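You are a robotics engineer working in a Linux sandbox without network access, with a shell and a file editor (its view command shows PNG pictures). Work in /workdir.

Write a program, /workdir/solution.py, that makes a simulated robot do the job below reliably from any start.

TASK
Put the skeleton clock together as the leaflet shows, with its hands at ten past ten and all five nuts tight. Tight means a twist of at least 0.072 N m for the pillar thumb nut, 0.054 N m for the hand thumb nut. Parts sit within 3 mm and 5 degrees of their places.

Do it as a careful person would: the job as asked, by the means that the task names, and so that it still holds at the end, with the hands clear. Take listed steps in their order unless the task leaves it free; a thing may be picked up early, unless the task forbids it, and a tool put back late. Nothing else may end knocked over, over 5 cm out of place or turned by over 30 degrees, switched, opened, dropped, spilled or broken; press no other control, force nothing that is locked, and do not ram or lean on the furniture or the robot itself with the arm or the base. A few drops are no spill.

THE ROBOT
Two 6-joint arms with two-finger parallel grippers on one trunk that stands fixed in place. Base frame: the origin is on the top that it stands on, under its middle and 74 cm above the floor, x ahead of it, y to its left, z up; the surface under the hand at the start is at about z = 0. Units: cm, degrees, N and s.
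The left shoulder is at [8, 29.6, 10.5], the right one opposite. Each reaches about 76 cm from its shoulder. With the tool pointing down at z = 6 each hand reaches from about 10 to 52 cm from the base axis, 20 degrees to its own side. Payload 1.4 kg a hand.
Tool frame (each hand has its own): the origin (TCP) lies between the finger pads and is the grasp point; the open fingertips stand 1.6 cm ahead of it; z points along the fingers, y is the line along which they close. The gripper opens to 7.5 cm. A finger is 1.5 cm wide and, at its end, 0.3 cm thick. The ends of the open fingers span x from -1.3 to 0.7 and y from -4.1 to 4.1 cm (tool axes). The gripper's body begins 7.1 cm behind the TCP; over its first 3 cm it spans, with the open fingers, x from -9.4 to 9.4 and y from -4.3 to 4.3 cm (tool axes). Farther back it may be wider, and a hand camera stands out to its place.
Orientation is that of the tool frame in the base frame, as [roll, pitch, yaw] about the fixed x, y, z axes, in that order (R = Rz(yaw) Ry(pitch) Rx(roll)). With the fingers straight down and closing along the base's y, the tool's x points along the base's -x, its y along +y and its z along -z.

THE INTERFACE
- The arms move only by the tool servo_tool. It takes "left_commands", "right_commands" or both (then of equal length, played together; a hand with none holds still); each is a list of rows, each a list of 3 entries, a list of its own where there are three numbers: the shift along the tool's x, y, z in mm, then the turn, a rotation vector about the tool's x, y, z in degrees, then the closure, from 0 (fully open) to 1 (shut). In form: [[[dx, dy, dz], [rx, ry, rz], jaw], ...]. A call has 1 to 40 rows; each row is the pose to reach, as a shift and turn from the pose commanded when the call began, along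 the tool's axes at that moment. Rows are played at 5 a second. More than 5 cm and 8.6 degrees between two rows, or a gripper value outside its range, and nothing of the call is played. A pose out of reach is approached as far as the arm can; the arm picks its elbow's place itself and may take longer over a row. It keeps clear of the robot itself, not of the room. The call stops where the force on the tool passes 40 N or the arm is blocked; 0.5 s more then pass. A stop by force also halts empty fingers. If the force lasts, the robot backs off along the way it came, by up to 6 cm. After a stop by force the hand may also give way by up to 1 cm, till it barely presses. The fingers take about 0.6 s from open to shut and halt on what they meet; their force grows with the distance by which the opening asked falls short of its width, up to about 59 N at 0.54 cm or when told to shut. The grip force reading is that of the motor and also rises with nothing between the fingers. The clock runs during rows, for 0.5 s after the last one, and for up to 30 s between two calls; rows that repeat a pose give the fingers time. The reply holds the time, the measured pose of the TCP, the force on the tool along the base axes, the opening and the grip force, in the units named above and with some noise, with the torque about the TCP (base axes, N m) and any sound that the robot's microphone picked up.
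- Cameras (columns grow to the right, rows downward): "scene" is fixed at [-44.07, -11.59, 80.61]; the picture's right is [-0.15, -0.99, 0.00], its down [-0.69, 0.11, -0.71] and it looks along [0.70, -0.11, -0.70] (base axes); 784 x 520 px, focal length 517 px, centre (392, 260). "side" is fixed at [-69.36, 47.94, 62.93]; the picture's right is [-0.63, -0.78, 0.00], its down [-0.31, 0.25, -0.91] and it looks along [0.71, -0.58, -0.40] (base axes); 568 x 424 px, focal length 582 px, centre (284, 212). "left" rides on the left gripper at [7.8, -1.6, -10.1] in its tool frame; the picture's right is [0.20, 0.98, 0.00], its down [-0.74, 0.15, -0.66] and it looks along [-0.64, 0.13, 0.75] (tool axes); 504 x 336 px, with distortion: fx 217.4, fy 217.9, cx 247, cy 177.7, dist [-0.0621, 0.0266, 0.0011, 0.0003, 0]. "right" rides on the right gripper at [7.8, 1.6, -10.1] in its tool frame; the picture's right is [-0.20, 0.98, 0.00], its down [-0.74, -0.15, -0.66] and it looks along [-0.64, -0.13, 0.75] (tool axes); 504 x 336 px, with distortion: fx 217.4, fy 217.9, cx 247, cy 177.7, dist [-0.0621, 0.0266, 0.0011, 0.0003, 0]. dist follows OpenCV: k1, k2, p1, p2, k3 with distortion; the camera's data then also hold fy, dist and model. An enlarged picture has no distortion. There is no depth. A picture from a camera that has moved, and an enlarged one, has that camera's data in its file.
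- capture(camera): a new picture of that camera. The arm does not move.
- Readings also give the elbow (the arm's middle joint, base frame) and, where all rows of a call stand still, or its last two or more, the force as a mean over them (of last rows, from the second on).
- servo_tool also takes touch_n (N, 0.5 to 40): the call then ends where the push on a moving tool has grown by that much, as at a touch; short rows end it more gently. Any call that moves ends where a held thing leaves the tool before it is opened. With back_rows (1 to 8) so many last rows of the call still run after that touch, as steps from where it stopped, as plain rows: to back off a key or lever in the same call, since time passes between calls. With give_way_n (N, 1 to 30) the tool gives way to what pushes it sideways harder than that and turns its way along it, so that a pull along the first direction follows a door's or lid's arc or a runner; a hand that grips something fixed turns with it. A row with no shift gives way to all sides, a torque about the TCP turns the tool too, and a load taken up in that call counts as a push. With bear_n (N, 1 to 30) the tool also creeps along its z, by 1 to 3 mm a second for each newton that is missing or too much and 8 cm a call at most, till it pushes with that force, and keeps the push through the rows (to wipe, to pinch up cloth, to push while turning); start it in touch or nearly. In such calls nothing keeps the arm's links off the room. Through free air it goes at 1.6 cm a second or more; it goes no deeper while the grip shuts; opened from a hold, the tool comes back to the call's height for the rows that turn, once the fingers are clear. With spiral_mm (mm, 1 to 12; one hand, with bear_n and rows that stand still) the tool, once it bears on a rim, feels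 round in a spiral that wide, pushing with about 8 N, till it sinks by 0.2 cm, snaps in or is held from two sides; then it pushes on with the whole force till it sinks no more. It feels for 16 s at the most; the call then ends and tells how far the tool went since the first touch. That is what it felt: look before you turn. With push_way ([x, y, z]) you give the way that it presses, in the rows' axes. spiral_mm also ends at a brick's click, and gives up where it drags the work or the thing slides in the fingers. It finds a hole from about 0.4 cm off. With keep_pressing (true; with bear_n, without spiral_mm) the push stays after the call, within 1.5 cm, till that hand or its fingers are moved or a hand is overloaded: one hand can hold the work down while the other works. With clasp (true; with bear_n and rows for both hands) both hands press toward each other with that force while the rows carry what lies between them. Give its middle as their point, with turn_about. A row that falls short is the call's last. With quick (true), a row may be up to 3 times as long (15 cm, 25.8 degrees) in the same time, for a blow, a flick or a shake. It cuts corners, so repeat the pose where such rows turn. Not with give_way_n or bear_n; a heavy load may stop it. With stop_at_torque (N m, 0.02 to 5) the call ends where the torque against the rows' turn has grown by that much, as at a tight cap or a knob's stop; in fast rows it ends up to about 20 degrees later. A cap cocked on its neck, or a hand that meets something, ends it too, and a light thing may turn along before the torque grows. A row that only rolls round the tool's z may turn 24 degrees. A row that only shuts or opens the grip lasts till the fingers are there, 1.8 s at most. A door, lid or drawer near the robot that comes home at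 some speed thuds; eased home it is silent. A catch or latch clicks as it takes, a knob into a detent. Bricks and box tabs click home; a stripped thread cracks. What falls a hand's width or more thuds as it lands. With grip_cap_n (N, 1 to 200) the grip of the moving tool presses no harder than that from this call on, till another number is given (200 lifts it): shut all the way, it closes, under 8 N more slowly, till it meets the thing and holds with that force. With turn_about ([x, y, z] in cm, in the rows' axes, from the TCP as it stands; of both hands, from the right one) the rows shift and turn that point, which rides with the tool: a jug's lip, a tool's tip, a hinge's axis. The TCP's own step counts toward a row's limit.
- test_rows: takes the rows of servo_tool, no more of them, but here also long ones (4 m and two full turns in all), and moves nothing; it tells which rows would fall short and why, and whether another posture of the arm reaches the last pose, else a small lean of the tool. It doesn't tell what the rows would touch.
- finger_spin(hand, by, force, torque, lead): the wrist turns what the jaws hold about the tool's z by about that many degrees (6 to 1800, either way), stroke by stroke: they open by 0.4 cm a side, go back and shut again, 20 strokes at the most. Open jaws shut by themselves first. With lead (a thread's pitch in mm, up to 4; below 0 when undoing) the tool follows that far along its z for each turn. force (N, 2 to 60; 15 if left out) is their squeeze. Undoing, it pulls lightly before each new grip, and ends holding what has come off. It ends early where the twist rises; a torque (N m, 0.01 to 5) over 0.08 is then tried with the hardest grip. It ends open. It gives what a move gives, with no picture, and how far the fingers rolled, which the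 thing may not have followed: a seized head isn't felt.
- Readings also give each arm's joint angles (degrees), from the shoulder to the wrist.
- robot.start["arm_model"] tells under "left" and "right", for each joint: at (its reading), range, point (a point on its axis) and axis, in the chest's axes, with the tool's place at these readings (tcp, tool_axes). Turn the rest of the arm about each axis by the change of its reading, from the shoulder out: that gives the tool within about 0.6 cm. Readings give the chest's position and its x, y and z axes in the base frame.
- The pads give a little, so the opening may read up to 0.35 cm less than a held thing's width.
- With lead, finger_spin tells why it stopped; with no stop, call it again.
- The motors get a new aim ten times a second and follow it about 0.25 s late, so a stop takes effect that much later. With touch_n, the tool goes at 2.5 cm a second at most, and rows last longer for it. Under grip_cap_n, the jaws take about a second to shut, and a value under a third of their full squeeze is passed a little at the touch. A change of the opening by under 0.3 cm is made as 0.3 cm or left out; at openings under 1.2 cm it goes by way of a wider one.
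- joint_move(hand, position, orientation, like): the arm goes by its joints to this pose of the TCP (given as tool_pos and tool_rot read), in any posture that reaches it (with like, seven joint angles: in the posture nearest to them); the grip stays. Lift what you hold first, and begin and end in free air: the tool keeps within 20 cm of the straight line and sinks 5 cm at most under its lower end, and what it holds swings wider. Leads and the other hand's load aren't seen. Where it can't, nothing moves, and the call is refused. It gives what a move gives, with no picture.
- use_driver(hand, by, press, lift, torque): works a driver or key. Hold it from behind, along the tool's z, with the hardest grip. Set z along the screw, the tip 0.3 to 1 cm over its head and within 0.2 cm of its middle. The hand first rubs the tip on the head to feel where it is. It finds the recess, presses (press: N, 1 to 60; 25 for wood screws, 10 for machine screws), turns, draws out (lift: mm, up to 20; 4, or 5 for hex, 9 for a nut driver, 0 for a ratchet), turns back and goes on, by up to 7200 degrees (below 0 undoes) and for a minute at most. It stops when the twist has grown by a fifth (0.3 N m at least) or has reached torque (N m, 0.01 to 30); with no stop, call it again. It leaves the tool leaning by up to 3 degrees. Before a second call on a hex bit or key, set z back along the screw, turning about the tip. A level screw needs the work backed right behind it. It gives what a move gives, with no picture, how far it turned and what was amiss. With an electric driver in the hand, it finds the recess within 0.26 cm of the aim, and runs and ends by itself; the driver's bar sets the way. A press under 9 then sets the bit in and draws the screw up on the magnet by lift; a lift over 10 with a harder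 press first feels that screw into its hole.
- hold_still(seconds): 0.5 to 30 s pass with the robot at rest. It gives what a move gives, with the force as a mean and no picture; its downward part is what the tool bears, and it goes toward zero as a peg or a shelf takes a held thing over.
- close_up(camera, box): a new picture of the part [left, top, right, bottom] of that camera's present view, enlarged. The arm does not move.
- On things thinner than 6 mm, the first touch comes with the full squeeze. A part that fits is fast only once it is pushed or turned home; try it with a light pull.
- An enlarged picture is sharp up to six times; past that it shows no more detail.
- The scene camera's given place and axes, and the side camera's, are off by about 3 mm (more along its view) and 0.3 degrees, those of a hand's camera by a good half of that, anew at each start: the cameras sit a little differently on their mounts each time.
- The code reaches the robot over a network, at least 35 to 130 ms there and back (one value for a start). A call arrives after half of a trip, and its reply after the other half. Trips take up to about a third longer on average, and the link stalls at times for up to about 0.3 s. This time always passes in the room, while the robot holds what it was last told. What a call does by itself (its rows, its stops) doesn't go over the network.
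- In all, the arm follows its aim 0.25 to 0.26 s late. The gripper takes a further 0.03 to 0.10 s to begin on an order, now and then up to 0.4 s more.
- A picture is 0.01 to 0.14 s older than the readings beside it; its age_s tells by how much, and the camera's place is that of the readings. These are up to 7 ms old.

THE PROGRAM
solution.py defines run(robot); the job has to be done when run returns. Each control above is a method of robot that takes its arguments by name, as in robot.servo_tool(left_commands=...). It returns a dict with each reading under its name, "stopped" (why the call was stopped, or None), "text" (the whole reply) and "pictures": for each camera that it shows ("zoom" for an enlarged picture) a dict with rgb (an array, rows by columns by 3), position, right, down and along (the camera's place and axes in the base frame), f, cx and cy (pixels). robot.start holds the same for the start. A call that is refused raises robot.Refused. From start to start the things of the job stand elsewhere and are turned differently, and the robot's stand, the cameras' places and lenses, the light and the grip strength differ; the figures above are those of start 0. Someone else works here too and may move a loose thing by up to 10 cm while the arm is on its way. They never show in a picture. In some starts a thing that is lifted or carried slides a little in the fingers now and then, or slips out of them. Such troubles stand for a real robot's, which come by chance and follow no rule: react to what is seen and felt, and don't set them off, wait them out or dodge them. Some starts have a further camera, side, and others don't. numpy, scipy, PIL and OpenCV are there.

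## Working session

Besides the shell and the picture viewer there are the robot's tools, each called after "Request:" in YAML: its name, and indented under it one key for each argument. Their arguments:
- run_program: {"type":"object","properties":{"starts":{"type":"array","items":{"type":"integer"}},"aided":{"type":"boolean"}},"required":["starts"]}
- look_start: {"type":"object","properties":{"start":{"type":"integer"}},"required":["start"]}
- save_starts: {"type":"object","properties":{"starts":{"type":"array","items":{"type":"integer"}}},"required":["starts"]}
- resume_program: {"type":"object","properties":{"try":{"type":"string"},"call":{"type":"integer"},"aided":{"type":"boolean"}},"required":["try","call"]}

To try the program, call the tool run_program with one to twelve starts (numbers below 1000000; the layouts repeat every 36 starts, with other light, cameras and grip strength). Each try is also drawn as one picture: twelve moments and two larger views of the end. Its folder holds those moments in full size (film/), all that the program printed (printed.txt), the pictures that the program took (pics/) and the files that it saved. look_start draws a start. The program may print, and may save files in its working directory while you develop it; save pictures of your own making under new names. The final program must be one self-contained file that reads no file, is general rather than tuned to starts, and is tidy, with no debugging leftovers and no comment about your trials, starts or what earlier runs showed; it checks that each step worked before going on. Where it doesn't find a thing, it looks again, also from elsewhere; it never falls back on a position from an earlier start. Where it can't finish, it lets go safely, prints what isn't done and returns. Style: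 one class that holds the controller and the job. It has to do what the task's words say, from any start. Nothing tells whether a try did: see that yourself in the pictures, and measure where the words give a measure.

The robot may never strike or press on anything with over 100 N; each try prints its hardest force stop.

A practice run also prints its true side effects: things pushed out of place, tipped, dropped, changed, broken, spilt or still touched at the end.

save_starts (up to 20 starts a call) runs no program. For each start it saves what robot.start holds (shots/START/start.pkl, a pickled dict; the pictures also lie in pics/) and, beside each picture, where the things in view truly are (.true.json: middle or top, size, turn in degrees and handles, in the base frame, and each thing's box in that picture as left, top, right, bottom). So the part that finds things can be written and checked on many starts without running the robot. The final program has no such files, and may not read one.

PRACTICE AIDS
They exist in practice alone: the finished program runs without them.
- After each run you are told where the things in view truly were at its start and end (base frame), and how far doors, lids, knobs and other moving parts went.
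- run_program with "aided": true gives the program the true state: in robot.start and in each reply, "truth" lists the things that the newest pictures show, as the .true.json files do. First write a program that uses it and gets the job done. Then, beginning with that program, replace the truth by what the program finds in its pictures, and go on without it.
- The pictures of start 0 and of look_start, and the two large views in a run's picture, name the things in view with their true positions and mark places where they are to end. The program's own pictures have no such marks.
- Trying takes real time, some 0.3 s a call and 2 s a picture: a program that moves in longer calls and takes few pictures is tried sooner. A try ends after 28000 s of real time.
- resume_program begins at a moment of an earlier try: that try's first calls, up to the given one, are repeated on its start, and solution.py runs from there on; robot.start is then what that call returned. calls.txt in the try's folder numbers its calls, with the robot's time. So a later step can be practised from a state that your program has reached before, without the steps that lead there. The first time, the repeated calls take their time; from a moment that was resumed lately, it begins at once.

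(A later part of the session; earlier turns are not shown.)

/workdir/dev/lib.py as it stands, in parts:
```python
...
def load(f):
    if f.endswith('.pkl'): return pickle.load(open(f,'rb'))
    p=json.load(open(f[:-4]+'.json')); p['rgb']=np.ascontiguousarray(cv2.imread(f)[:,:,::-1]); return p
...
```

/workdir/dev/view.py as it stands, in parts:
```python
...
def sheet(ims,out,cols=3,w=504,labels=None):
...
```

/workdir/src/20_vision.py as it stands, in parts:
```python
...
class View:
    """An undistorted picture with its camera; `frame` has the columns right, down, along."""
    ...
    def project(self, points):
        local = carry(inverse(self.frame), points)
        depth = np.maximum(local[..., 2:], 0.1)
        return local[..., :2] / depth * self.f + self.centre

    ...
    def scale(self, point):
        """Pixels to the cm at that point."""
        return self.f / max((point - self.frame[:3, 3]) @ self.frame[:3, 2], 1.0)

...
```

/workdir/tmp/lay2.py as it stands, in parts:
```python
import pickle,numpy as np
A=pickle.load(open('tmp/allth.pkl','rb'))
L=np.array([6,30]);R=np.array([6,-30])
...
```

```bash
cd /workdir; cat src/20_vision.py; cat dev/lib.py
```

```text
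# ---------------------------------------------------------------- pictures and edge models

class View:
    """An undistorted picture with its camera; `frame` has the columns right, down, along."""

    def __init__(self, picture, frame=None):
        self.rgb = picture["rgb"]
        self.f = picture["f"]
        self.centre = np.array([picture["cx"], picture["cy"]]) - 0.5
        axes = np.array([picture["right"], picture["down"], picture["along"]], float).T
        self.told = pose(picture["position"], Rotation.from_matrix(axes).as_matrix())
        self.frame = self.told if frame is None else frame
        self.size = np.array(self.rgb.shape[1::-1])
        self.hidden = []
        self._tones = {}

    def project(self, points):
        local = carry(inverse(self.frame), points)
        depth = np.maximum(local[..., 2:], 0.1)
        return local[..., :2] / depth * self.f + self.centre

    def rays(self, pixels):
        flat = (np.asarray(pixels, float) - self.centre) / self.f
        return np.concatenate([flat, np.ones_like(flat[..., :1])], -1) @ self.frame[:3, :3].T

    def on_level(self, pixels, z=0.0):
        ray = self.rays(pixels)
        return self.frame[:3, 3] + ray * (z - self.frame[2, 3]) / np.minimum(ray[..., 2:], -1e-3)

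    def scale(self, point):
        """Pixels to the cm at that point."""
        return self.f / max((point - self.frame[:3, 3]) @ self.frame[:3, 2], 1.0)

    def inside(self, pixels, border=3):
        return np.all((pixels > border) & (pixels < self.size - 1 - border), -1)

    def tones(self, blur=0.8):
        """Log brightness with stressed colour differences, which the light's strength hardly changes."""
        if blur not in self._tones:
            logs = np.log(cv2.GaussianBlur(self.rgb.astype(np.float32), (0, 0), blur) + 12)
            mix = np.array([[0.33, 0.34, 0.33], [1.0, -1.0, 0.0], [0.35, 0.35, -0.7]], np.float32)
            self._tones[blur] = cv2.transform(logs, mix)
        return self._tones[blur]

    def sample(self, pixels, blur=0.8):
        grid = pixels.reshape(len(pixels), -1, 2).astype(np.float32)
        values = cv2.remap(self.tones(blur), grid, None, cv2.INTER_LINEAR, borderMode=cv2.BORDER_REPLICATE)
        return values.reshape(pixels.shape[:-1] + (3,))


def block(corners, stuff, lines=()):
    """A convex body and those of its edges (start, end, sharpness) that show in pictures."""
    corners = np.array(corners, float)
    faces = np.unique(ConvexHull(corners).equations.round(5), axis=0)
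    return corners, faces, stuff, [(np.array(a, float), np.array(b, float), w) for a, b, w in lines]


def slab(outline, bottom, top, stuff, edges="t"):
    lines = [((*a, z), (*b, z), 1.0 if letter in edges else 0.3)
             for letter, z in (("t", top), ("b", bottom)) if letter in edges.lower()
             for a, b in zip(outline, list(outline[1:]) + [outline[0]])]
    return block([(x, y, z) for x, y in outline for z in (bottom, top)], stuff, lines)


def bar(x0, x1, y0, y1, bottom, top, stuff, edges="t"):
    return slab([(x0, y0), (x1, y0), (x1, y1), (x0, y1)], bottom, top, stuff, edges)


class Solid:
    """A rigid thing made of upright tubes and convex blocks.

    A tube is (x, y, bottom, top, radius, bore, stuff, edges); `edges` names those that show in
    pictures: t(op rim), b(ottom rim), s(ides), h(ole); capitals stand for toothed or rounded rims.
    """

    def __init__(self, tubes=(), blocks=()):
        self.tubes, self.blocks = list(tubes), list(blocks)
        self.round = np.array([t[:6] for t in self.tubes], float).reshape(-1, 6)
        ring = np.array([(np.cos(a), np.sin(a), 0) for a in np.arange(16) * np.pi / 8])
        self.pieces = [(np.vstack([ring * r + (x, y, lo), ring * r + (x, y, hi)]), stuff)
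                       for x, y, lo, hi, r, _, stuff, _ in self.tubes] + [(b[0], b[2]) for b in self.blocks]
        self.corners = np.vstack([corners for corners, _ in self.pieces])
        self.middle = (self.corners.min(0) + self.corners.max(0)) / 2
        self.radius = np.linalg.norm(self.corners - self.middle, axis=1).max()

    def outline(self, eye, spacing):
        """Edge points, their directions and their sharpness, for an eye in the solid's own frame."""
        points, ways, sharp = [], [], []

        def line(a, b, weight=1.0):
            length = np.linalg.norm(b - a)
            n = int(round(length / spacing))
            if n:
                points.append(a + np.outer((np.arange(n) + 0.5) / n, b - a))
                ways.append(np.tile((b - a) / length, (n, 1)))
                sharp.append(np.full(n, weight))

        def circle(x, y, z, r, weight=1.0):
            n = max(int(2 * np.pi * r / spacing), 6)
            c, s = np.cos(np.arange(n) * 2 * np.pi / n), np.sin(np.arange(n) * 2 * np.pi / n)
            points.append(np.stack([x + r * c, y + r * s, np.full(n, z)], 1))
            ways.append(np.stack([-s, c, np.zeros(n)], 1))
            sharp.append(np.full(n, weight))

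        for x, y, lo, hi, r, bore, _, edges in self.tubes:
            for letter, z in (("t", hi), ("b", lo)):
                if letter in edges.lower():
                    circle(x, y, z, r, 1.0 if letter in edges else 0.3)
                if "h" in edges and (letter == "t" or eye[2] < lo or hi - lo < bore):
                    circle(x, y, z, bore)
            away = np.hypot(eye[0] - x, eye[1] - y)
            if "s" in edges and away > r:
                for side in (-1, 1):
                    a = np.arctan2(eye[1] - y, eye[0] - x) + side * np.arccos(r / away)
                    foot = np.array([x + r * np.cos(a), y + r * np.sin(a), lo])
                    line(foot, foot + UP * (hi - lo))
        for _, _, _, lines in self.blocks:
            for a, b, weight in lines:
                line(a, b, weight)
        return np.vstack(points), np.vstack(ways), np.concatenate(sharp)

    def hides(self, points, eye, slack=0.012):
        """Which points lie behind or inside the solid, seen from the eye (all in its own frame)."""
        ray = eye - points
        rise = np.where(np.abs(ray[:, 2]) < 1e-9, 1e-9, ray[:, 2])[:, None]

        def between(lo, hi):
            a, b = (lo + slack - points[:, 2:]) / rise, (hi - slack - points[:, 2:]) / rise
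            return np.maximum(np.minimum(a, b), 0), np.minimum(np.maximum(a, b), 1)

        x, y, lo, hi, r, bore = self.round.T
        first, last = between(lo, hi)
        dx, dy = points[:, :1] - x, points[:, 1:2] - y
        aa = (ray[:, :1] ** 2 + ray[:, 1:2] ** 2) + 1e-12
        ab, bb = dx * ray[:, :1] + dy * ray[:, 1:2], dx * dx + dy * dy

        def off(t):
            return (aa * t + 2 * ab) * t + bb

        hit = ((first < last) & (off(np.clip(-ab / aa, first, last)) < (r - slack) ** 2)
               & (np.maximum(off(first), off(last)) > (bore + slack) ** 2)).any(1)
        for _, faces, _, _ in self.blocks:
            speed = ray @ faces[:, :3].T
            t = -(points @ faces[:, :3].T + faces[:, 3] + slack) / np.where(np.abs(speed) < 1e-9, 1e-9, speed)
            hit |= np.where(speed < -1e-9, t, 0).max(1) < np.where(speed >= -1e-9, t, 1).min(1)
        return hit


def visible_edges(view, solid, at, most=500):
    """Edge points of the solid at pose `at` that the view can see: points, pixels, normals, sharpness."""
    eye = carry(inverse(at), view.frame[:3, 3])
    spacing = max(3.0 / view.scale(carry(at, solid.middle)), solid.radius / 80)
    points, ways, sharp = solid.outline(eye, spacing)
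    world = carry(at, points)
    keep = np.flatnonzero(view.inside(view.project(world)) & ((world - view.frame[:3, 3]) @ view.frame[:3, 2] > 2))
    if len(keep) > 2 * most:
        keep = keep[np.linspace(0, len(keep) - 1, 2 * most).astype(int)]
    keep = keep[~solid.hides(points[keep], eye)]
    for other, place in view.hidden:
        if other is not solid or np.abs(place - at).max() > 1.0:
            back = inverse(place)
            keep = keep[~other.hides(carry(back, world[keep]), carry(back, view.frame[:3, 3]))]
    pixels = view.project(world[keep])
    way = view.project(world[keep] + 0.01 * ways[keep] @ at[:3, :3].T) - pixels
    way /= np.maximum(np.linalg.norm(way, axis=1), 1e-9)[:, None]
    return points[keep], pixels, way[:, ::-1] * [1, -1], sharp[keep]


def edge_peaks(view, pixels, normals, reach, blur=0.8):
    """Where along each normal the picture has edges of the same direction, and how clear they are."""
    steps = np.arange(-reach - 2, reach + 3)
    across = np.array([-1.5, 0, 1.5]) * max(blur, 1)
    along = normals[:, ::-1] * [1, -1]
    grid = (pixels[:, None, None] + steps[:, None, None] * normals[:, None, None]
            + across[:, None] * along[:, None, None])
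    tones = view.sample(grid, blur)
    middle = tones.mean(2)
    rise = np.linalg.norm(middle[:, 2:] - middle[:, :-2], axis=2) / 2
    askew = np.linalg.norm(tones[:, 1:-1, 2] - tones[:, 1:-1, 0], axis=2) / (2 * across[2])
    a, b, c = rise[:, :-2], rise[:, 1:-1], rise[:, 2:]
    place = steps[2:-2] + np.clip(0.5 * (a - c) / np.minimum(a - 2 * b + c, -1e-9), -0.5, 0.5)
    power = np.maximum(b - 1.5 * askew[:, 1:-1], 0) * max(blur, 1)
    clear = np.where((b > a) & (b >= c), power ** 2 / (power ** 2 + 0.03 ** 2), 0)
    return place, clear


def fit(views, solid, start, spread, reach=0.3, mean=None):
    """Fit the solid's edges to the views.

    `spread` is the 6 x 6 covariance of the pose round `mean`; `reach` (cm) is how far off the edges
    of `start` may lie. Returns the pose, its covariance and the share of edges that were found.
    """
    mean = start if mean is None else mean
    prior = np.linalg.inv(spread)
    at, known, found = start, prior, 0.0
    finest = min(0.7 / v.scale(carry(start, solid.middle)) for v in views)
    stages = [reach / 2]
    while stages[-1] > 1.3 * finest:
        stages.append(max(stages[-1] / 2.2, finest))
    for width in stages + stages[-1:]:
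        lines = []
        for view in views:
            points, pixels, normals, sharp = visible_edges(view, solid, at)
            if len(points) > 5:
                scale = view.scale(carry(at, solid.middle))
                sigma = np.maximum(width * scale, np.where(sharp < 1, max(0.05 * scale, 0.7), 0.7))
                blur = 0.8 if width * scale < 5 else 1.6
                place, clear = edge_peaks(view, pixels, normals, int(2.5 * sigma.max()) + 1, blur)
                lines.append((view, points, pixels, normals, sharp, sigma, place, clear))
        if not lines:
            return start, spread, 0.0
        for _ in range(4):
            known, pull, hits, total = prior.copy(), prior @ gap(at, mean), 0.0, 0.0
            for view, points, pixels, normals, sharp, sigma, place, clear in lines:
                world = carry(at, points)
                now = view.project(world)
                miss = place - ((now - pixels) * normals).sum(1)[:, None]
                likely = clear * np.exp(-0.5 * (miss / sigma[:, None]) ** 2)
                weight = likely.sum(1)
                error = (likely * miss).sum(1) / (weight + 1e-9)
                depth = (world - view.frame[:3, 3]) @ view.frame[:3, 2]
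                slope = np.column_stack([normals * view.f, -((now - view.centre) * normals).sum(1)])
                slope = slope / depth[:, None] @ view.frame[:3, :3].T
                slope = np.hstack([slope, np.cross(world - at[:3, 3], slope)])
                trust = sharp * weight / (weight + 0.25) / sigma ** 2 / 4
                known += slope.T @ (slope * trust[:, None])
                pull += slope.T @ (trust * error)
                hits += (sharp * (clear * np.exp(-0.5 * (miss / (1.6 * sigma[:, None])) ** 2)).max(1)).sum()
                total += sharp.sum()
            at, found = nudged(at, np.linalg.solve(known, pull)), hits / total
    return at, np.linalg.inv(known), found


def edge_maps(view, shrink):
    """How clearly each pixel of the shrunk picture lies near an edge, for eight directions."""
    tones = cv2.resize(view.tones(), None, fx=1 / shrink, fy=1 / shrink, interpolation=cv2.INTER_AREA)
    gx, gy = cv2.Sobel(tones, -1, 1, 0) / 8, cv2.Sobel(tones, -1, 0, 1) / 8
    xx, yy, xy = (gx * gx).sum(2), (gy * gy).sum(2), (gx * gy).sum(2)
    power = xx + yy
    maps = []
    for a in np.arange(8) * np.pi / 8:
        match = ((xx - yy) * np.cos(2 * a) + 2 * xy * np.sin(2 * a)) / (power + 0.03 ** 2)
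        maps.append(cv2.GaussianBlur(np.where(match > 0, match ** 3, 0.3 * match).astype(np.float32), (0, 0), 0.9))
    return maps


def slide(view, solid, guesses, reach, keep=3, grain=0.12):
    """Slide each guess across the picture by up to `reach` cm; the best (score, pose), best first."""
    middle = carry(guesses[0], solid.middle)
    shrink = max(1.0, grain * view.scale(middle))
    span = int(reach * view.scale(middle) / shrink) + 1
    maps = [np.pad(m, span + 2) for m in edge_maps(view, shrink)]
    found = []
    for guess in guesses:
        _, pixels, normals, sharp = visible_edges(view, solid, guess, most=200)
        if len(pixels) < 8:
            continue
        cells = np.round((pixels + 0.5) / shrink - 0.5).astype(int) + 2
        kinds = np.round(np.arctan2(normals[:, 1], normals[:, 0]) / (np.pi / 8)).astype(int) % 8
        score = np.zeros((2 * span + 1, 2 * span + 1), np.float32)
        for (u, v), kind in zip(cells, kinds):
            score += maps[kind][v:v + 2 * span + 1, u:u + 2 * span + 1]
        score /= len(cells)
        rows, columns = np.nonzero(score >= cv2.dilate(score, np.ones((5, 5))))
        centre = carry(guess, solid.middle)
        for i in np.argsort(-score[rows, columns])[:keep]:
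            pixel = view.project(centre) + (np.array([columns[i], rows[i]]) - span) * shrink
            moved = view.frame[:3, 3] + view.rays(pixel) * ((centre - view.frame[:3, 3]) @ view.frame[:3, 2])
            found.append((float(score[rows[i], columns[i]]), shifted(guess, moved - centre)))
    return sorted(found, key=lambda f: -f[0])[:keep]


def loose(across, height=None, tilt=0.0, turn=None):
    """A pose covariance from deviations in cm and degrees."""
    height, turn = across if height is None else height, tilt if turn is None else turn
    return np.diag(np.maximum([across, across, height, *np.radians([tilt, tilt, turn])], 1e-4) ** 2)
import glob,pickle,sys,json,time
for _f in sorted(glob.glob('/workdir/src/*.py')): exec(compile(open(_f).read(),_f,'exec'))
sys.path.insert(0,'/workdir/dev'); from view import sheet
np.set_printoptions(precision=3,suppress=True,linewidth=170)
def load(f):
    if f.endswith('.pkl'): return pickle.load(open(f,'rb'))
    p=json.load(open(f[:-4]+'.json')); p['rgb']=np.ascontiguousarray(cv2.imread(f)[:,:,::-1]); return p
def draw(view,items,k=2,gain=1.0,crop=False):
    im=cv2.resize(np.clip(view.rgb*float(gain),0,255).astype(np.uint8),None,fx=k,fy=k,interpolation=cv2.INTER_CUBIC); al=[]
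    for solid,at,*col in items:
        _,px,n,sh=visible_edges(view,solid,at,most=3000); al.append(px)
        for (u,v),s in zip((px+.5)*k-.5,sh): cv2.circle(im,(int(u*16),int(v*16)),12,col[0] if col else ((255,0,255) if s==1 else (0,255,255)),-1,cv2.LINE_AA,4)
    if crop and len(np.vstack(al)):
        al=np.vstack(al)*k; a=np.maximum(al.min(0)-25,0).astype(int); b=(al.max(0)+25).astype(int); im=im[a[1]:b[1],a[0]:b[0]]
    return im
def save(im,f='/workdir/tmp/a.png'): cv2.imwrite(f,im[:,:,::-1])
def refine_dims(build,params,obs,free,iters=4,spread=None):
    """obs: list of [view,pose,cov]; bundle adjustment of named params."""
    for it in range(iters):
        S=build(params); H=np.eye(len(free))/0.2**2; g=np.zeros(len(free)); sc=[]
        Ss=[build({**params,k:params[k]+1e-4}) for k in free]
        for o in obs:
            view,at,cov=o[:3]
            at,_,s=fit([view],S,at,cov,reach=3/view.scale(at[:3,3]),mean=o[3] if len(o)>3 else None); o[1]=at; sc.append(s)
            eye=carry(inverse(at),view.frame[:3,3]); sp=max(3.0/view.scale(carry(at,S.middle)),S.radius/80)
            allp=S.outline(eye,sp)[0]; pts,px,n,sh=visible_edges(view,S,at,most=10000)
            from scipy.spatial import cKDTree
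            idx=cKDTree(allp).query(pts)[1]
            pl,cl=edge_peaks(view,px,n,8); sig=np.where(sh<1,max(.05*view.scale(at[:3,3]),1),2.0 if it<iters/2 else 1.0)
            lk=cl*np.exp(-.5*(pl/sig[:,None])**2); w=lk.sum(1); e=(lk*pl).sum(1)/(w+1e-9); w=sh*w/(w+.25)/sig**2
            Jp=[]
            for S2 in Ss:
                p2=S2.outline(eye,sp)[0]
                Jp.append(((view.project(carry(at,p2[idx]))-px)*n).sum(1)/1e-4 if len(p2)==len(allp) else np.zeros(len(px)))
            Jp=np.array(Jp).T
            Jx=np.array([((view.project(carry(nudged(at,np.eye(6)[i]*1e-4),pts))-px)*n).sum(1)/1e-4 for i in range(6)]).T
            Hxx=Jx.T@(Jx*w[:,None])+np.linalg.inv(cov); Hxp=Jx.T@(Jp*w[:,None]); K=np.linalg.solve(Hxx,Hxp)
            gx=Jx.T@(w*e)+(np.linalg.inv(cov)@gap(at,o[3]) if len(o)>3 else 0)
            H+=Jp.T@(Jp*w[:,None])-Hxp.T@K; g+=Jp.T@(w*e)-K.T@gx
        d=np.linalg.solve(H,g)
        for k,x in zip(free,d): params[k]+=x
        print('it',it,'score',np.mean(sc).round(3),'max step',np.abs(d).max().round(3))
    sd=np.sqrt(np.diag(np.linalg.inv(H)))
    print(', '.join(f'{k}={params[k]:.3f}'+(f'(±{s:.2f})' if s>.015 else '') for k,s in zip(free,sd)))
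    return params
```

```bash
cd /workdir; cat dev/base.py; cat tmp/m2.py; cat tmp/m4.py; cat tmp/m5.py
```

```text
import time, pickle
import numpy as np, cv2
from scipy.spatial.transform import Rotation as Rot

def rpy(v): return Rot.from_euler('xyz', v, degrees=True).as_matrix()
def down(yaw=0, pitch=0):
    return Rot.from_euler('z', yaw, degrees=True).as_matrix() @ Rot.from_euler('y', -pitch, degrees=True).as_matrix() @ np.diag([-1., 1, -1])
class B:
    def __init__(s, robot):
        s.r = robot; s.last = dict(robot.start); s.jaw = {'left': 0., 'right': 0.}; s.log=[]
    def upd(s, r):
        s.last.update({k: v for k, v in r.items() if k not in ('pictures',)}); return r
    def pose(s, h): return np.array(s.last[h + '_tool_pos']), rpy(s.last[h + '_tool_rot'])
    def rel(s, h, dp, dr=(0,0,0), jaw=None, step=2.0, astep=6, hold=0, **kw):
        if jaw is not None: s.jaw[h] = jaw
        dp = np.array(dp, float); dr = np.array(dr, float)
        n = int(max(1, np.ceil(np.linalg.norm(dp) / step), np.ceil(np.linalg.norm(dr) / astep)))
        rows = [[(dp * 10 * k / n).tolist(), (dr * k / n).tolist(), s.jaw[h]] for k in range(1, n + 1)]
        rows += [rows[-1]] * hold
        t = time.time()
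        r = s.upd(s.r.servo_tool(**{h + '_commands': rows}, **kw)); s.dt = time.time() - t
        return r
    def go(s, h, p, R=None, **kw):
        p0, R0 = s.pose(h)
        if R is None: R = R0
        return s.rel(h, R0.T @ (np.array(p) - p0), Rot.from_matrix(R0.T @ R).as_rotvec(degrees=True), **kw)
    def show(s, h, tag=''):
        l = s.last
        print(tag, 't', l['time'], l[h + '_tool_pos'], l[h + '_tool_rot'], 'F', l[h + '_ft_force'], 'M', l[h+'_moment'], 'w', l[h + '_width'], l[h+'_finger_force'], 'q', l[h + '_joint angles'], l.get('stopped'), 'dt %.2f' % getattr(s,'dt',0))
    def pic(s, cam, name, box=None):
        t = time.time()
        if box is None: p = s.r.capture(camera=cam)['pictures'][cam]
        else: p = s.r.close_up(camera=cam, box=[float(b) for b in box])['pictures']['zoom']
        s.dt = time.time() - t
        p = dict(p); p['cam']=cam; p['state'] = {k: v for k, v in s.last.items() if k not in ('pictures', 'arm_model', 'text')}
        pickle.dump(p, open(name + '.pkl', 'wb'))
        return p
    def zoom(s, cam, name, P, z=6):
        c = s.r.start['pictures'][cam]
        H, W = c['rgb'].shape[:2]
        if cam in ('left', 'right'):
            sg = 1 if cam == 'left' else -1
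            p, R = s.pose(cam)
            c0 = s.r.start['pictures'][cam]; p0 = np.array(s.r.start[cam+'_tool_pos']); R0 = rpy(s.r.start[cam+'_tool_rot'])
            pos = p + R @ R0.T @ (c0['position'] - p0); A = np.array([c0['right'], c0['down'], c0['along']]) @ R0 @ R.T
        else:
            pos = c['position']; A = np.array([c['right'], c['down'], c['along']])
        q = A @ (np.array(P) - pos); u = c['cx'] + c['f'] * q[0] / q[2]; v = c['cy'] + c['f'] * q[1] / q[2]
        u = np.clip(u, W/z/2, W - W/z/2); v = np.clip(v, H/z/2, H - H/z/2)
        return s.pic(cam, name, [u - W / z / 2, v - H / z / 2, u + W / z / 2, v + H / z / 2])

def rx(a): c,s=np.cos(a),np.sin(a); return np.array([[1,0,0],[0,c,-s],[0,s,c]])
def ry(a): c,s=np.cos(a),np.sin(a); return np.array([[c,0,s],[0,1,0],[-s,0,c]])
def rz(a): c,s=np.cos(a),np.sin(a); return np.array([[c,-s,0],[s,c,0],[0,0,1]])
FLIP=np.diag([-1.,1,-1])
BASE={'left':np.array([6,30,10.5]),'right':np.array([6,-30,10.5])}
def fk(h,q):
    R0=rz(q[0]); R1=R0@ry(q[1]); R2=R1@ry(q[2]); R3=R2@ry(q[3]); R=R3@rx(q[4])@rz(q[5])
    p=BASE[h]+R0@[2,0,0]+R1@[0,0,26.4]+R2@[24.5,0,6]+R3@[0,0,-7.4]+R@[-4.4,0,-16.625]
    return p,R@FLIP
def ik(h,p,Rt):
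    R=Rt@FLIP; W=p-R@[-4.4,0,-16.625]-BASE[h]
    q0=np.arctan2(W[1],W[0]); M=rz(-q0)@R
    q4=-np.arcsin(M[1,2]); P=np.arctan2(M[0,2],M[2,2]); q5=np.arctan2(M[1,0],M[1,1])
    x=np.hypot(W[0],W[1])-2+7.4*np.sin(P); z=W[2]+7.4*np.cos(P)
    L2=np.hypot(24.5,6); D=np.hypot(x,z); c=(D*D-26.4**2-L2**2)/(2*26.4*L2)
    if abs(c)>1: return None
    e=np.arccos(c); q1=np.arctan2(x,z)-np.arctan2(L2*np.sin(e),26.4+L2*c); q2=e-np.arctan2(24.5,6)
    return np.array([q0,q1,q2,P-q1-q2,q4,q5])
def okq(q): return q is not None and np.degrees(q[3])<-4 and np.degrees(q[2])>-70 and abs(np.degrees(q[5]))<115 and abs(np.degrees(q[4]))<60
class J(B):
    def home(s,h,p,R):
        r=s.upd(s.r.joint_move(hand=h,position=[float(x) for x in p],orientation=Rot.from_matrix(R).as_euler('xyz',degrees=True).tolist()))
        s.qc=getattr(s,'qc',{}); s.qc[h]=ik(h,np.array(p,float),R); return r
    def q(s,h): return ik(h,*s.pose(h))
    def path(s,h,qs,jaw=None,**kw):
        if jaw is not None: s.jaw[h]=jaw
        p0,R0=fk(h,s.qc[h]); rows=[]
        for q in qs:
            p,R=fk(h,q); rows.append([(R0.T@(p-p0)*10).tolist(),Rot.from_matrix(R0.T@R).as_rotvec(degrees=True).tolist(),s.jaw[h]])
        qb=s.q(h); t=time.time(); r=s.upd(s.r.servo_tool(**{h+'_commands':rows},**kw)); s.dt=time.time()-t
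        s.log.append(dict(h=h,qc0=s.qc[h],q0=qb,qs=qs,q1=s.q(h),t=r['time'],F=r[h+'_ft_force'],M=r[h+'_moment']))
        s.qc[h]=qs[-1]; return r
    def goq(s,h,q,hold=0,**kw):
        q0=s.qc[h]; n=1
        while True:
            qs=[q0+(q-q0)*k/n for k in range(n+1)]; P=[fk(h,x) for x in qs]
            if all(np.linalg.norm(a[0]-b[0])<4.5 and Rot.from_matrix(a[1].T@b[1]).magnitude()<np.radians(8.3) for a,b in zip(P,P[1:])): break
            n+=1
        return s.path(h,qs[1:]+[q]*hold,**kw)
    def zoompts(s,cam,name,P):
        c = s.r.start['pictures'][cam]; H, W = c['rgb'].shape[:2]
        p, R = s.pose(cam); p0 = np.array(s.r.start[cam+'_tool_pos']); R0 = rpy(s.r.start[cam+'_tool_rot'])
        pos = p + R @ R0.T @ (c['position'] - p0); A = np.array([c['right'], c['down'], c['along']]) @ R0 @ R.T
        q=(np.array(P)-pos)@A.T; u=c['cx']+c['f']*q[:,0]/q[:,2]; v=c['cy']+c['f']*q[:,1]/q[:,2]
        return s.pic(cam,name,[max(0,u.min()-10),max(0,v.min()-10),min(W,u.max()+10),min(H,v.max()+10)])
exec(open('/workdir/dev/lib.py').read())
P=dict(bx=9,by=7.5,bc=2,bz=1.8,pz=2.0,px0=7.2,py0=-5,px1=7.3,py1=-1.7,px2=5.9,py2=5.5,fx=6.27,fy=-4.15,gx=5.06,gy=4.35,pr=.45,ph=6.9,sr=.25,sh=7.75,
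 ax=-3.27,ay=-.62,cx=0,cy=.1,nx=-1.75,ny=3.45,ex=.85,ey=3.5,kx=2.7,ky=1.45,r=.2,h=4.5,ch=12.2,wr=.5,wz=2.05,lx=1.7,ly0=-6.85,ly1=-5.8)
def board(p):
    g=type('P',(),p)
    T=[]
    for x,y in((g.fx,g.fy),(-g.fx,g.fy),(g.gx,g.gy),(-g.gx,g.gy)):
        T+=[(x,y,g.pz,g.ph,g.pr,0,'brass','tbs'),(x,y,g.ph,g.sh,g.sr,0,'steel','tbs')]
    for x,y,h in((g.ax,g.ay,g.h),(g.cx,g.cy,g.ch),(g.nx,g.ny,g.h),(g.ex,g.ey,g.h),(g.kx,g.ky,g.h)):
        T+=[(x,y,g.pz,g.wz,g.wr,0,'steel','t'),(x,y,g.wz,h,g.r,0,'steel','tbs')]
    a,b,c=g.bx,g.by,g.bc
    S=[([(a,b-c),(a-c,b),(c-a,b),(-a,b-c),(-a,c-b),(c-a,-b),(a-c,-b),(a,c-b)],0,g.bz,'wood','tB'),
       ([(g.px0,g.py0),(g.px1,g.py1),(g.px2,g.py2),(-g.px2,g.py2),(-g.px1,g.py1),(-g.px0,g.py0)],g.bz,g.pz,'brass','t'),
       ([(-g.lx,g.ly0),(g.lx,g.ly0),(g.lx,g.ly1),(-g.lx,g.ly1)],g.bz,g.bz+.02,'brass','t')]
    return Solid(T,S)
if __name__=='__main__':
  S=board(P); T0=pose([22,1.1,0],rz(np.radians(-85)))
  obs=[]; names=[]
  for f in sorted(glob.glob('/workdir/runs/006_start4/[lr]*_[01]?.pkl')):
    v=View(load(f)); t=time.time()
    c=slide(v,S,[nudged(T0,[0,0,0,0,0,a]) for a in (-.07,0,.07)],3.5,grain=.2)
    best=max((fit([v],S,g,loose(2,2,6),reach=.8) for s,g in c),key=lambda r:r[2])
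    print(f[-12:],round(c[0][0],2),round(best[2],2),gap(T0,best[0])*[1,1,1,57.3,57.3,57.3],round(time.time()-t,2))
    obs.append([v,best[0],loose(2,2,6)]); names.append(f)
  refine_dims(board,P,obs,[k for k in P if k not in('bx','by','bz')],iters=6)
  pickle.dump((P,names,[o[1] for o in obs]),open('/workdir/tmp/board.pkl','wb'))
  sheet([draw(obs[i][0],[(board(P),obs[i][1])]) for i in (0,4,18,21)],'/workdir/tmp/a.png',2,1008)
exec(open('/workdir/dev/lib.py').read())
ns={}; exec(open('/workdir/dev/base.py').read(),ns); fk,ik,rpy,BASE=ns['fk'],ns['ik'],ns['rpy'],ns['BASE']
from scipy.optimize import least_squares
P,names,poses=pickle.load(open('tmp/board2.pkl','rb'))
log=pickle.load(open('runs/006_start4/log.pkl','rb'))
st=pickle.load(open('shots/4/start.pkl','rb'))
D={'left':[],'right':[]}
for f,T in zip(names,poses):
    p=load(f); h=p['cam']; v=View(p); s=p['state']
    tool=pose(s[h+'_tool_pos'],rpy(s[h+'_tool_rot'])); mount=inverse(tool)@v.told
    L=[l for l in log if l['t']==s['time']][0]
    D[h].append(dict(cam=v.told,mount=mount,rel=inverse(v.told)@T,sg=np.sign(L['q1']-L['q0'])))
for h in D:
    M=np.mean([d['mount'] for d in D[h]],0); M[:3,:3]=Rotation.from_matrix(M[:3,:3]).as_matrix(); print('mount sd',np.std([gap(M,d['mount']) for d in D[h]],0)*[1,1,1,57,57,57])
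    for d in D[h]:
        t=d['cam']@inverse(M); d['q']=ik(h,t[:3,3],t[:3,:3]); d['M']=M
def res(x,use,show=False):
    B=pose([22+x[0],1.1+x[1],x[2]],rz(np.radians(-85+x[3]))); r=[]; pri=[x[0]/.05,x[1]/.05,x[2]/.3,x[3]/.4]
    for i,h in enumerate(D):
        y=x[4+i*24:4+(i+1)*24]; pri+=list(y[:6]/3)+list(y[6:9]/.17)+list(y[9:12]/.17)+list(y[12:18]/(1 if 'b' in use else 1e-4))+list(y[18:24]/(3 if 'g' in use else 1e-4))
        for d in D[h]:
            q=d['q']; p,R=fk(h,q); rad=np.hypot(*(p-BASE[h])[:2])
            g=np.array([0,(rad-30)/30,np.cos(q[1]+q[2])-1,np.sin(q[1]+q[2]+q[3]),np.sin(q[4]),0])
            qt=q+np.radians(y[:6]+y[12:18]*d['sg']+y[18:24]*g)
            C=pose(*fk(h,qt))@nudged(d['M'],y[6:12]*[1,1,1,.01745,.01745,.01745]); T=C@d['rel']
            e=gap(shifted(B,[0,0,5]),T@pose([0,0,5]))*[1,1,1,57.3,57.3,57.3]; r.append(e)
    if show: return np.array(r)
    return np.concatenate([(np.array(r)/[.03,.03,.03,.1,.1,.1]).ravel(),pri])
for use in ('','g','b','bg'):
    s=least_squares(res,np.zeros(52),args=(use,)); r=res(s.x,use,True)
    print(repr(use),'rms',np.sqrt((r[:16]**2).mean(0)),np.sqrt((r[16:]**2).mean(0)),'board',s.x[:4])
    for i in range(2): print('   ',s.x[4+i*24:4+(i+1)*24].round(2))
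exec(open('/workdir/dev/lib.py').read())
def leaf(p):
    g=type('P',(),p)
    F=[(-g.w,g.y0,g.z0),(g.w,g.y0,g.z0),(g.w,g.y1,g.z1),(-g.w,g.y1,g.z1)]
    return Solid([],[block(F+[np.add(f,[0,.3,-.1]) for f in F],'paper',[(F[i],F[(i+1)%4],1) for i in range(4)]),bar(-g.bw,g.bw,g.y0+.5,g.yb,0,g.bz,'paper')])
P=dict(w=21,y0=-9.65,z0=.2,y1=3,z1=26.5,bw=20,yb=9.65,bz=.3)
T=pose([57.3,20.4,0],rz(np.radians(-91)))
vs=[View(load(f'shots/24/pics/000_{c}.png')) for c in ('scene','side')]
S=leaf(P)
sheet([draw(v,[(S,T)]) for v in vs],'tmp/a.png',2,1000)
```

```bash
cd /workdir; cat dev/view.py dev/e3.py; ls runs/004_start4 runs/006_start4 runs/007_start0 | head -220 | tr '\n' ' '; cat shots/4/pics/000_scene.true.json | head -c 3000
```

```text
import pickle,cv2,numpy as np,glob,sys,os
def sheet(ims,out,cols=3,w=504,labels=None):
    T=[]
    for i,im in enumerate(ims):
        h=int(w*2/3); s=min(w/im.shape[1],h/im.shape[0]); t=np.zeros((h,w,3),np.uint8)
        r=cv2.resize(im,None,fx=s,fy=s,interpolation=cv2.INTER_AREA if s<1 else cv2.INTER_CUBIC) if abs(s-1)>.02 else im
        r=r[:h,:w]; t[:r.shape[0],:r.shape[1]]=r
        if labels: cv2.putText(t,labels[i],(3,14),0,.5,(255,0,255),1)
        T.append(t)
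    while len(T)%cols: T.append(np.zeros_like(T[0]))
    cv2.imwrite(out,np.vstack([np.hstack(T[i:i+cols]) for i in range(0,len(T),cols)])[:,:,::-1])
if __name__=='__main__':
    out,cols,w=sys.argv[1],int(sys.argv[2]),int(sys.argv[3]); fs=sys.argv[4:]
    sheet([pickle.load(open(f,'rb'))['rgb'] if f.endswith('pkl') else cv2.imread(f)[:,:,::-1] for f in fs],out,cols,w,[os.path.basename(f)[:-4] for f in fs])
def tiles(b, cam, tag, C):
    c = b.r.start['pictures'][cam]; H, W = c['rgb'].shape[:2]
    A = np.array([c['right'], c['down'], c['along']])
    g = np.array([(x, y, 1.) for x in np.arange(-14, 82, 2.) for y in np.arange(-70, 84, 2.)])
    g = g[(np.linalg.norm(g[:, :2] - C, axis=1) < 62) & (np.minimum(np.hypot(g[:,0]-6, g[:,1]-30), np.hypot(g[:,0]-6, g[:,1]+30)) < 72)]
    q = (g - c['position']) @ A.T; px = q[:, :2] / q[:, 2:] * c['f'] + [c['cx'], c['cy']]
    ok = (px > 0).all(1) & (px < [W, H]).all(1); px = px[ok]
    s = np.median(c['f'] / q[ok, 2]); z = np.clip(18 / s, 1.5, 6); w, h = W / z, H / z; m = 5.5 * s
    n = 0
    v0, v1 = px[:, 1].min(), px[:, 1].max(); nv = int(np.ceil((v1 - v0 - m) / (h - m)))
    for top in np.clip(np.linspace(v0, v1 - h, nv), 0, H - h):
        row = px[(px[:, 1] >= top) & (px[:, 1] <= top + h), 0]; u0, u1 = row.min(), row.max(); nu = max(1,int(np.ceil((u1 - u0 - m) / (w - m))))
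        for left in np.clip(np.linspace(u0, u1 - w, nu), 0, W - w):
            b.r.close_up(camera=cam, box=[float(left), float(top), float(left + w), float(top + h)]); b.meta.append((cam, tag, b.q('left'), b.q('right'))); n += 1
    print(cam, tag, n, 'zoom', round(z, 1), end='; ')
def run(robot):
    b = J(robot); b.meta = []; t0=time.time()
    C = np.array([t['centre'][:2] for t in robot.start['truth'] if t['name'] == 'clock backboard'][0])
    for h in ('left', 'right'):
        p, R = b.pose(h); az = np.degrees(b.q(h)[0])
        b.go(h, p * [1, 1, 0] + [0, 0, 18] - 2*np.array([np.cos(np.radians(az)), np.sin(np.radians(az)), 0]), down(az, 22), step=3)
        b.home(h, *b.pose(h))
    park = lambda a: np.radians([a, -22, 5, -15, 0, 0])
    for h in ('left', 'right'): b.goq(h, park(np.degrees(b.q(h)[0])))
    for tag, a in (('A', 55), ('B', -15)):
        b.goq('left', park(a)); s1=b.last['text'][:0]; b.goq('right', park(-a))
        print(np.degrees(b.qc['left'] - b.q('left')).round(1), np.degrees(b.qc['right'] - b.q('right')).round(1), b.last['left_tool_pos'], b.last['stopped'])
        for cam in ('scene', 'side') if tag == 'A' else ('scene',):
            if cam in robot.start['pictures']:
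                robot.close_up(camera=cam, box=[0, 0, *robot.start['pictures'][cam]['rgb'].shape[1::-1]]); b.meta.append((cam, tag + 'wide', b.q('left'), b.q('right')))
                tiles(b, cam, tag, C)
        for h in ('left', 'right'):
            robot.close_up(camera=h, box=[0, 0, 504, 336]); b.meta.append((h, tag + 'wide', b.q('left'), b.q('right')))
    for h in ('left', 'right'):
        robot.close_up(camera=h, box=[160, 110, 340, 230]); b.meta.append((h, 'tips', b.q('left'), b.q('right')))
    pickle.dump(b.meta, open('meta.pkl', 'wb')); print('real', t0, time.time()-t0)
runs/004_start4: board.png calls.txt dial.png film film.png leaf.png leaf0.png leaf1.png leaf2.png leaf3.png pegs.png pics plate.png printed.txt solution.py  runs/006_start4: calls.txt cannon_pinion_h0.pkl cannon_pinion_h1.pkl cannon_pinion_scene.pkl cannon_pinion_side.pkl clock_anchor_h0.pkl clock_anchor_h1.pkl clock_anchor_scene.pkl clock_anchor_side.pkl clock_dial_h0.pkl clock_dial_h1.pkl clock_dial_scene.pkl clock_dial_side.pkl clock_front_plate_h0.pkl clock_front_plate_h1.pkl clock_front_plate_scene.pkl clock_front_plate_side.pkl copper_clock_wheel_h0.pkl copper_clock_wheel_h1.pkl copper_clock_wheel_scene.pkl copper_clock_wheel_side.pkl escape_wheel_h0.pkl escape_wheel_h1.pkl escape_wheel_scene.pkl escape_wheel_side.pkl film film.png hour_hand_h0.pkl hour_hand_h1.pkl hour_hand_scene.pkl hour_hand_side.pkl hour_wheel_h1.pkl hour_wheel_scene.pkl hour_wheel_side.pkl large_clock_wheel_h0.pkl large_clock_wheel_h1.pkl large_clock_wheel_scene.pkl large_clock_wheel_side.pkl left_00.pkl left_01.pkl left_02.pkl left_03.pkl left_04.pkl left_05.pkl left_06.pkl left_07.pkl left_08.pkl left_09.pkl left_10.pkl left_11.pkl left_12.pkl left_13.pkl left_14.pkl left_15.pkl log.pkl mainspring_barrel_h0.pkl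 mainspring_barrel_h1.pkl mainspring_barrel_scene.pkl mainspring_barrel_side.pkl minute_hand_h0.pkl minute_hand_h1.pkl minute_hand_scene.pkl minute_hand_side.pkl minute_wheel_h0.pkl minute_wheel_h1.pkl minute_wheel_scene.pkl minute_wheel_side.pkl pics pillar_thumb_nut_scene.pkl pillar_thumb_nut_side.pkl printed.txt right_00.pkl right_01.pkl right_02.pkl right_03.pkl right_04.pkl right_05.pkl right_06.pkl right_07.pkl right_08.pkl right_09.pkl right_10.pkl right_11.pkl right_12.pkl right_13.pkl right_14.pkl right_15.pkl solution.py  runs/007_start0: calls.txt film film.png meta.pkl pics printed.txt solution.py {"time_s": 0.0, "things": [{"name": "clock backboard", "centre": [22.0, 1.1, 6.3], "size": [18.0, 15.0, 12.7], "yaw": -85.0, "tilt": 0, "foot_top_z": [0.0, 12.7], "box": [267, 246, 385, 348]}, {"name": "mainspring barrel", "centre": [17.6, 23.5, 1.4], "size": [5.2, 5.2, 2.8], "yaw": 2.0, "tilt": 0, "foot_top_z": [0.0, 2.8], "box": [205, 248, 235, 275]}, {"name": "large clock wheel", "centre": [17.7, 34.1, 1.8], "size": [4.6, 4.6, 3.5], "yaw": 136.0, "tilt": 0, "foot_top_z": [0.0, 3.5], "box": [168, 222, 192, 242]}, {"name": "copper clock wheel", "centre": [22.8, 15.9, 2.9], "size": [4.0, 4.0, 3.8], "yaw": -172.0, "tilt": 0, "foot_top_z": [1.0, 4.8], "box": [254, 242, 278, 262]}, {"name": "escape wheel", "centre": [37.6, 7.9, 2.2], "size": [2.8, 2.8, 4.3], "yaw": 157.0, "tilt": 0, "foot_top_z": [0.0, 4.3], "box": [340, 216, 356, 235]}, {"name": "clock anchor", "centre": [31.4, 44.6, 2.2], "size": [2.2, 3.3, 4.3], "yaw": -6.0, "tilt": 0, "foot_top_z": [0.0, 4.3], "box": [186, 162, 201, 182]}, {"name": "clock front plate", "centre": [23.8, -19.0, 1.2], "size": [13.8, 9.8, 2.4], "yaw": -105.0, "tilt": 0, "foot_top_z": [0.0, 2.4], "box": [379, 312, 449, 388]}, {"name": "cannon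 pinion", "centre": [45.9, 30.6, 1.4], "size": [1.3, 1.3, 2.7], "yaw": -44.0, "tilt": 0, "foot_top_z": [0.0, 2.7], "box": [286, 156, 293, 169]}, {"name": "minute wheel", "centre": [48.1, 21.0, 0.7], "size": [3.2, 3.2, 1.3], "yaw": -175.0, "tilt": 0, "foot_top_z": [0.0, 1.3], "box": [322, 172, 338, 184]}, {"name": "hour wheel", "centre": [51.8, 36.9, 1.1], "size": [3.4, 3.4, 2.2], "yaw": -134.0, "tilt": 0, "foot_top_z": [0.0, 2.2]}, {"name": "clock dial", "centre": [22.1, -37.6, 1.3], "size": [11.6, 11.6, 2.5], "yaw": -99.0, "tilt": 0, "foot_top_z": [0.0, 2.5], "box": [485, 374, 561, 446]}, {"name": "hour hand", "centre": [51.5, -23.2, 0.4], "size": [1.9, 4.8, 0.8], "yaw": 25.0, "tilt": 0, "foot_top_z": [0.0, 0.8]}, {"name": "minute hand", "centre": [34.7, -39.8, 0.4], "size": [1.4, 6.1, 0.8], "yaw": 111.0, "tilt": 0, "foot_top_z": [0.0, 0.8], "box": [562, 346, 572, 379]}, {"name": "pillar thumb nut", "centre": [38.2, 1.0, 0.5], "size": [1.6, 1.6, 0.9], "yaw": 172.0, "tilt": 0, "foot_top_z": [0.0, 0.9], "box": [375, 240, 384, 249]}, {"name": "pillar thumb nut", "centre": [47.0, -1.6, 0.5], "size": [1.6, 1.6, 0.9], "yaw": -151.0, "tilt": 0, "foot_top_z": [0.0, 0.9], "box": [411, 218, 419, 227]}, {"name": "pillar thumb nut", "centre": [36.2, -29.4, 0.5], "size": [1.6, 1.6, 0.9], "yaw": -34.0, "tilt": 0, "foot_top_z": [0.0, 0.9], "box": [509, 321, 519, 331]}]}
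```

View /workdir/start0/pics/000_scene.png

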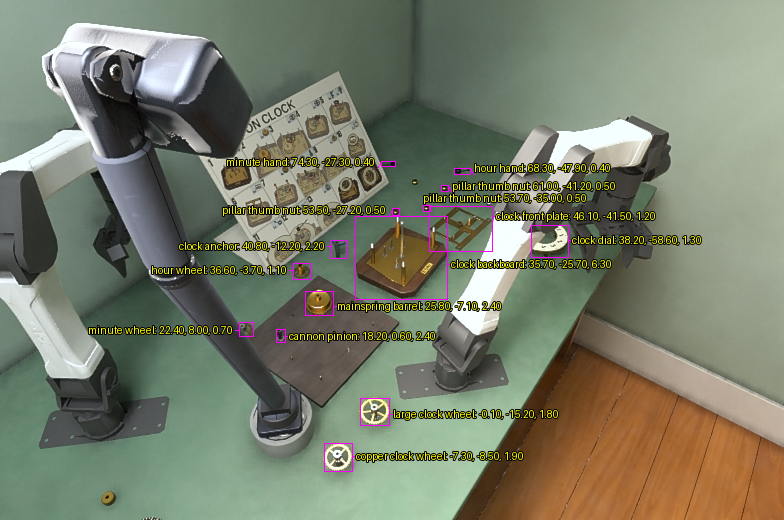

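```bash
cd /workdir; cat > tmp/s1.py <<'E'
exec(open('/workdir/dev/lib.py').read())
th=pickle.load(open('tmp/allth.pkl','rb')); print(type(th), list(th.keys())[:3] if isinstance(th,dict) else len(th)); print(th[4] if not isinstance(th[4],dict) else list(th[4].items())[:2])
T=json.load(open('shots/4/pics/000_scene.true.json'))['things']
ims=[];lab=[]
for t in T[1:14]:
    n=t['name'].replace(' ','_')
    if n in('clock_dial','clock_front_plate'): continue
    for c in('scene','side'):
        v=View(load(f'runs/006_start4/{n}_{c}.pkl')); px=v.project(np.array(t['centre'])); r=int(max(t['size'])*.7*v.scale(np.array(t['centre'])))+5
        u,w=px.astype(int); ims.append(v.rgb[max(0,w-r):w+r,max(0,u-int(r*1.5)):u+int(r*1.5)]); lab.append(n+' '+c)
sheet(ims,'tmp/a.png',5,380,lab)
E
python3 tmp/s1.py
```

```text
<class 'dict'> [0, 1, 2]
[{'name': 'clock backboard', 'centre': [22.0, 1.1, 6.3], 'size': [18.0, 15.0, 12.7], 'yaw': -85.0, 'tilt': 0, 'foot_top_z': [0.0, 12.7], 'box': [298, 183, 368, 267]}, {'name': 'mainspring barrel', 'centre': [17.6, 23.5, 1.4], 'size': [5.2, 5.2, 2.8], 'yaw': 2.0, 'tilt': 0, 'foot_top_z': [0.0, 2.8], 'box': [318, 284, 356, 312]}, {'name': 'large clock wheel', 'centre': [17.7, 34.1, 1.8], 'size': [4.6, 4.6, 3.5], 'yaw': 136.0, 'tilt': 0, 'foot_top_z': [0.0, 3.5], 'box': [295, 311, 334, 341]}, {'name': 'copper clock wheel', 'centre': [22.8, 15.9, 2.9], 'size': [4.0, 4.0, 3.8], 'yaw': -172.0, 'tilt': 0, 'foot_top_z': [1.0, 4.8], 'box': [305, 249, 332, 274]}, {'name': 'escape wheel', 'centre': [37.6, 7.9, 2.2], 'size': [2.8, 2.8, 4.3], 'yaw': 157.0, 'tilt': 0, 'foot_top_z': [0.0, 4.3], 'box': [246, 227, 263, 251]}, {'name': 'clock anchor', 'centre': [31.4, 44.6, 2.2], 'size': [2.2, 3.3, 4.3], 'yaw': -6.0, 'tilt': 0, 'foot_top_z': [0.0, 4.3], 'box':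 [162, 326, 187, 363]}, {'name': 'clock front plate', 'centre': [23.8, -19.0, 1.2], 'size': [13.8, 9.8, 2.4], 'yaw': -105.0, 'tilt': 0, 'foot_top_z': [0.0, 2.4], 'box': [332, 207, 359, 224]}, {'name': 'cannon pinion', 'centre': [45.9, 30.6, 1.4], 'size': [1.3, 1.3, 2.7], 'yaw': -44.0, 'tilt': 0, 'foot_top_z': [0.0, 2.7], 'box': [141, 276, 151, 296]}, {'name': 'minute wheel', 'centre': [48.1, 21.0, 0.7], 'size': [3.2, 3.2, 1.3], 'yaw': -175.0, 'tilt': 0, 'foot_top_z': [0.0, 1.3], 'box': [158, 260, 179, 272]}, {'name': 'hour wheel', 'centre': [51.8, 36.9, 1.1], 'size': [3.4, 3.4, 2.2], 'yaw': -134.0, 'tilt': 0, 'foot_top_z': [0.0, 2.2], 'box': [73, 289, 101, 311]}, {'name': 'clock dial', 'centre': [22.1, -37.6, 1.3], 'size': [11.6, 11.6, 2.5], 'yaw': -99.0, 'tilt': 0, 'foot_top_z': [0.0, 2.5], 'box': [401, 185, 407, 195]}, {'name': 'hour hand', 'centre': [51.5, -23.2, 0.4], 'size': [1.9, 4.8, 0.8], 'yaw': 25.0, 'tilt': 0, 'foot_top_z': [0.0, 0.8], 'box': [251, 195, 258, 204]}, {'name': 'minute hand', 'centre': [34.7, -39.8, 0.4], 'size': [1.4, 6.1, 0.8], 'yaw': 111.0, 'tilt': 0, 'foot_top_z': [0.0, 0.8]}, {'name': 'pillar thumb nut', 'centre': [38.2, 1.0, 0.5], 'size': [1.6, 1.6, 0.9], 'yaw': 172.0, 'tilt': 0, 'foot_top_z': [0.0, 0.9], 'box': [262, 233, 271, 239]}, {'name': 'pillar thumb nut', 'centre': [47.0, -1.6, 0.5], 'size': [1.6, 1.6, 0.9], 'yaw': -151.0, 'tilt': 0, 'foot_top_z': [0.0, 0.9], 'box': [228, 224, 236, 230]}, {'name': 'pillar thumb nut', 'centre': [36.2, -29.4, 0.5], 'size': [1.6, 1.6, 0.9], 'yaw': -34.0, 'tilt': 0, 'foot_top_z': [0.0, 0.9]}]
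```

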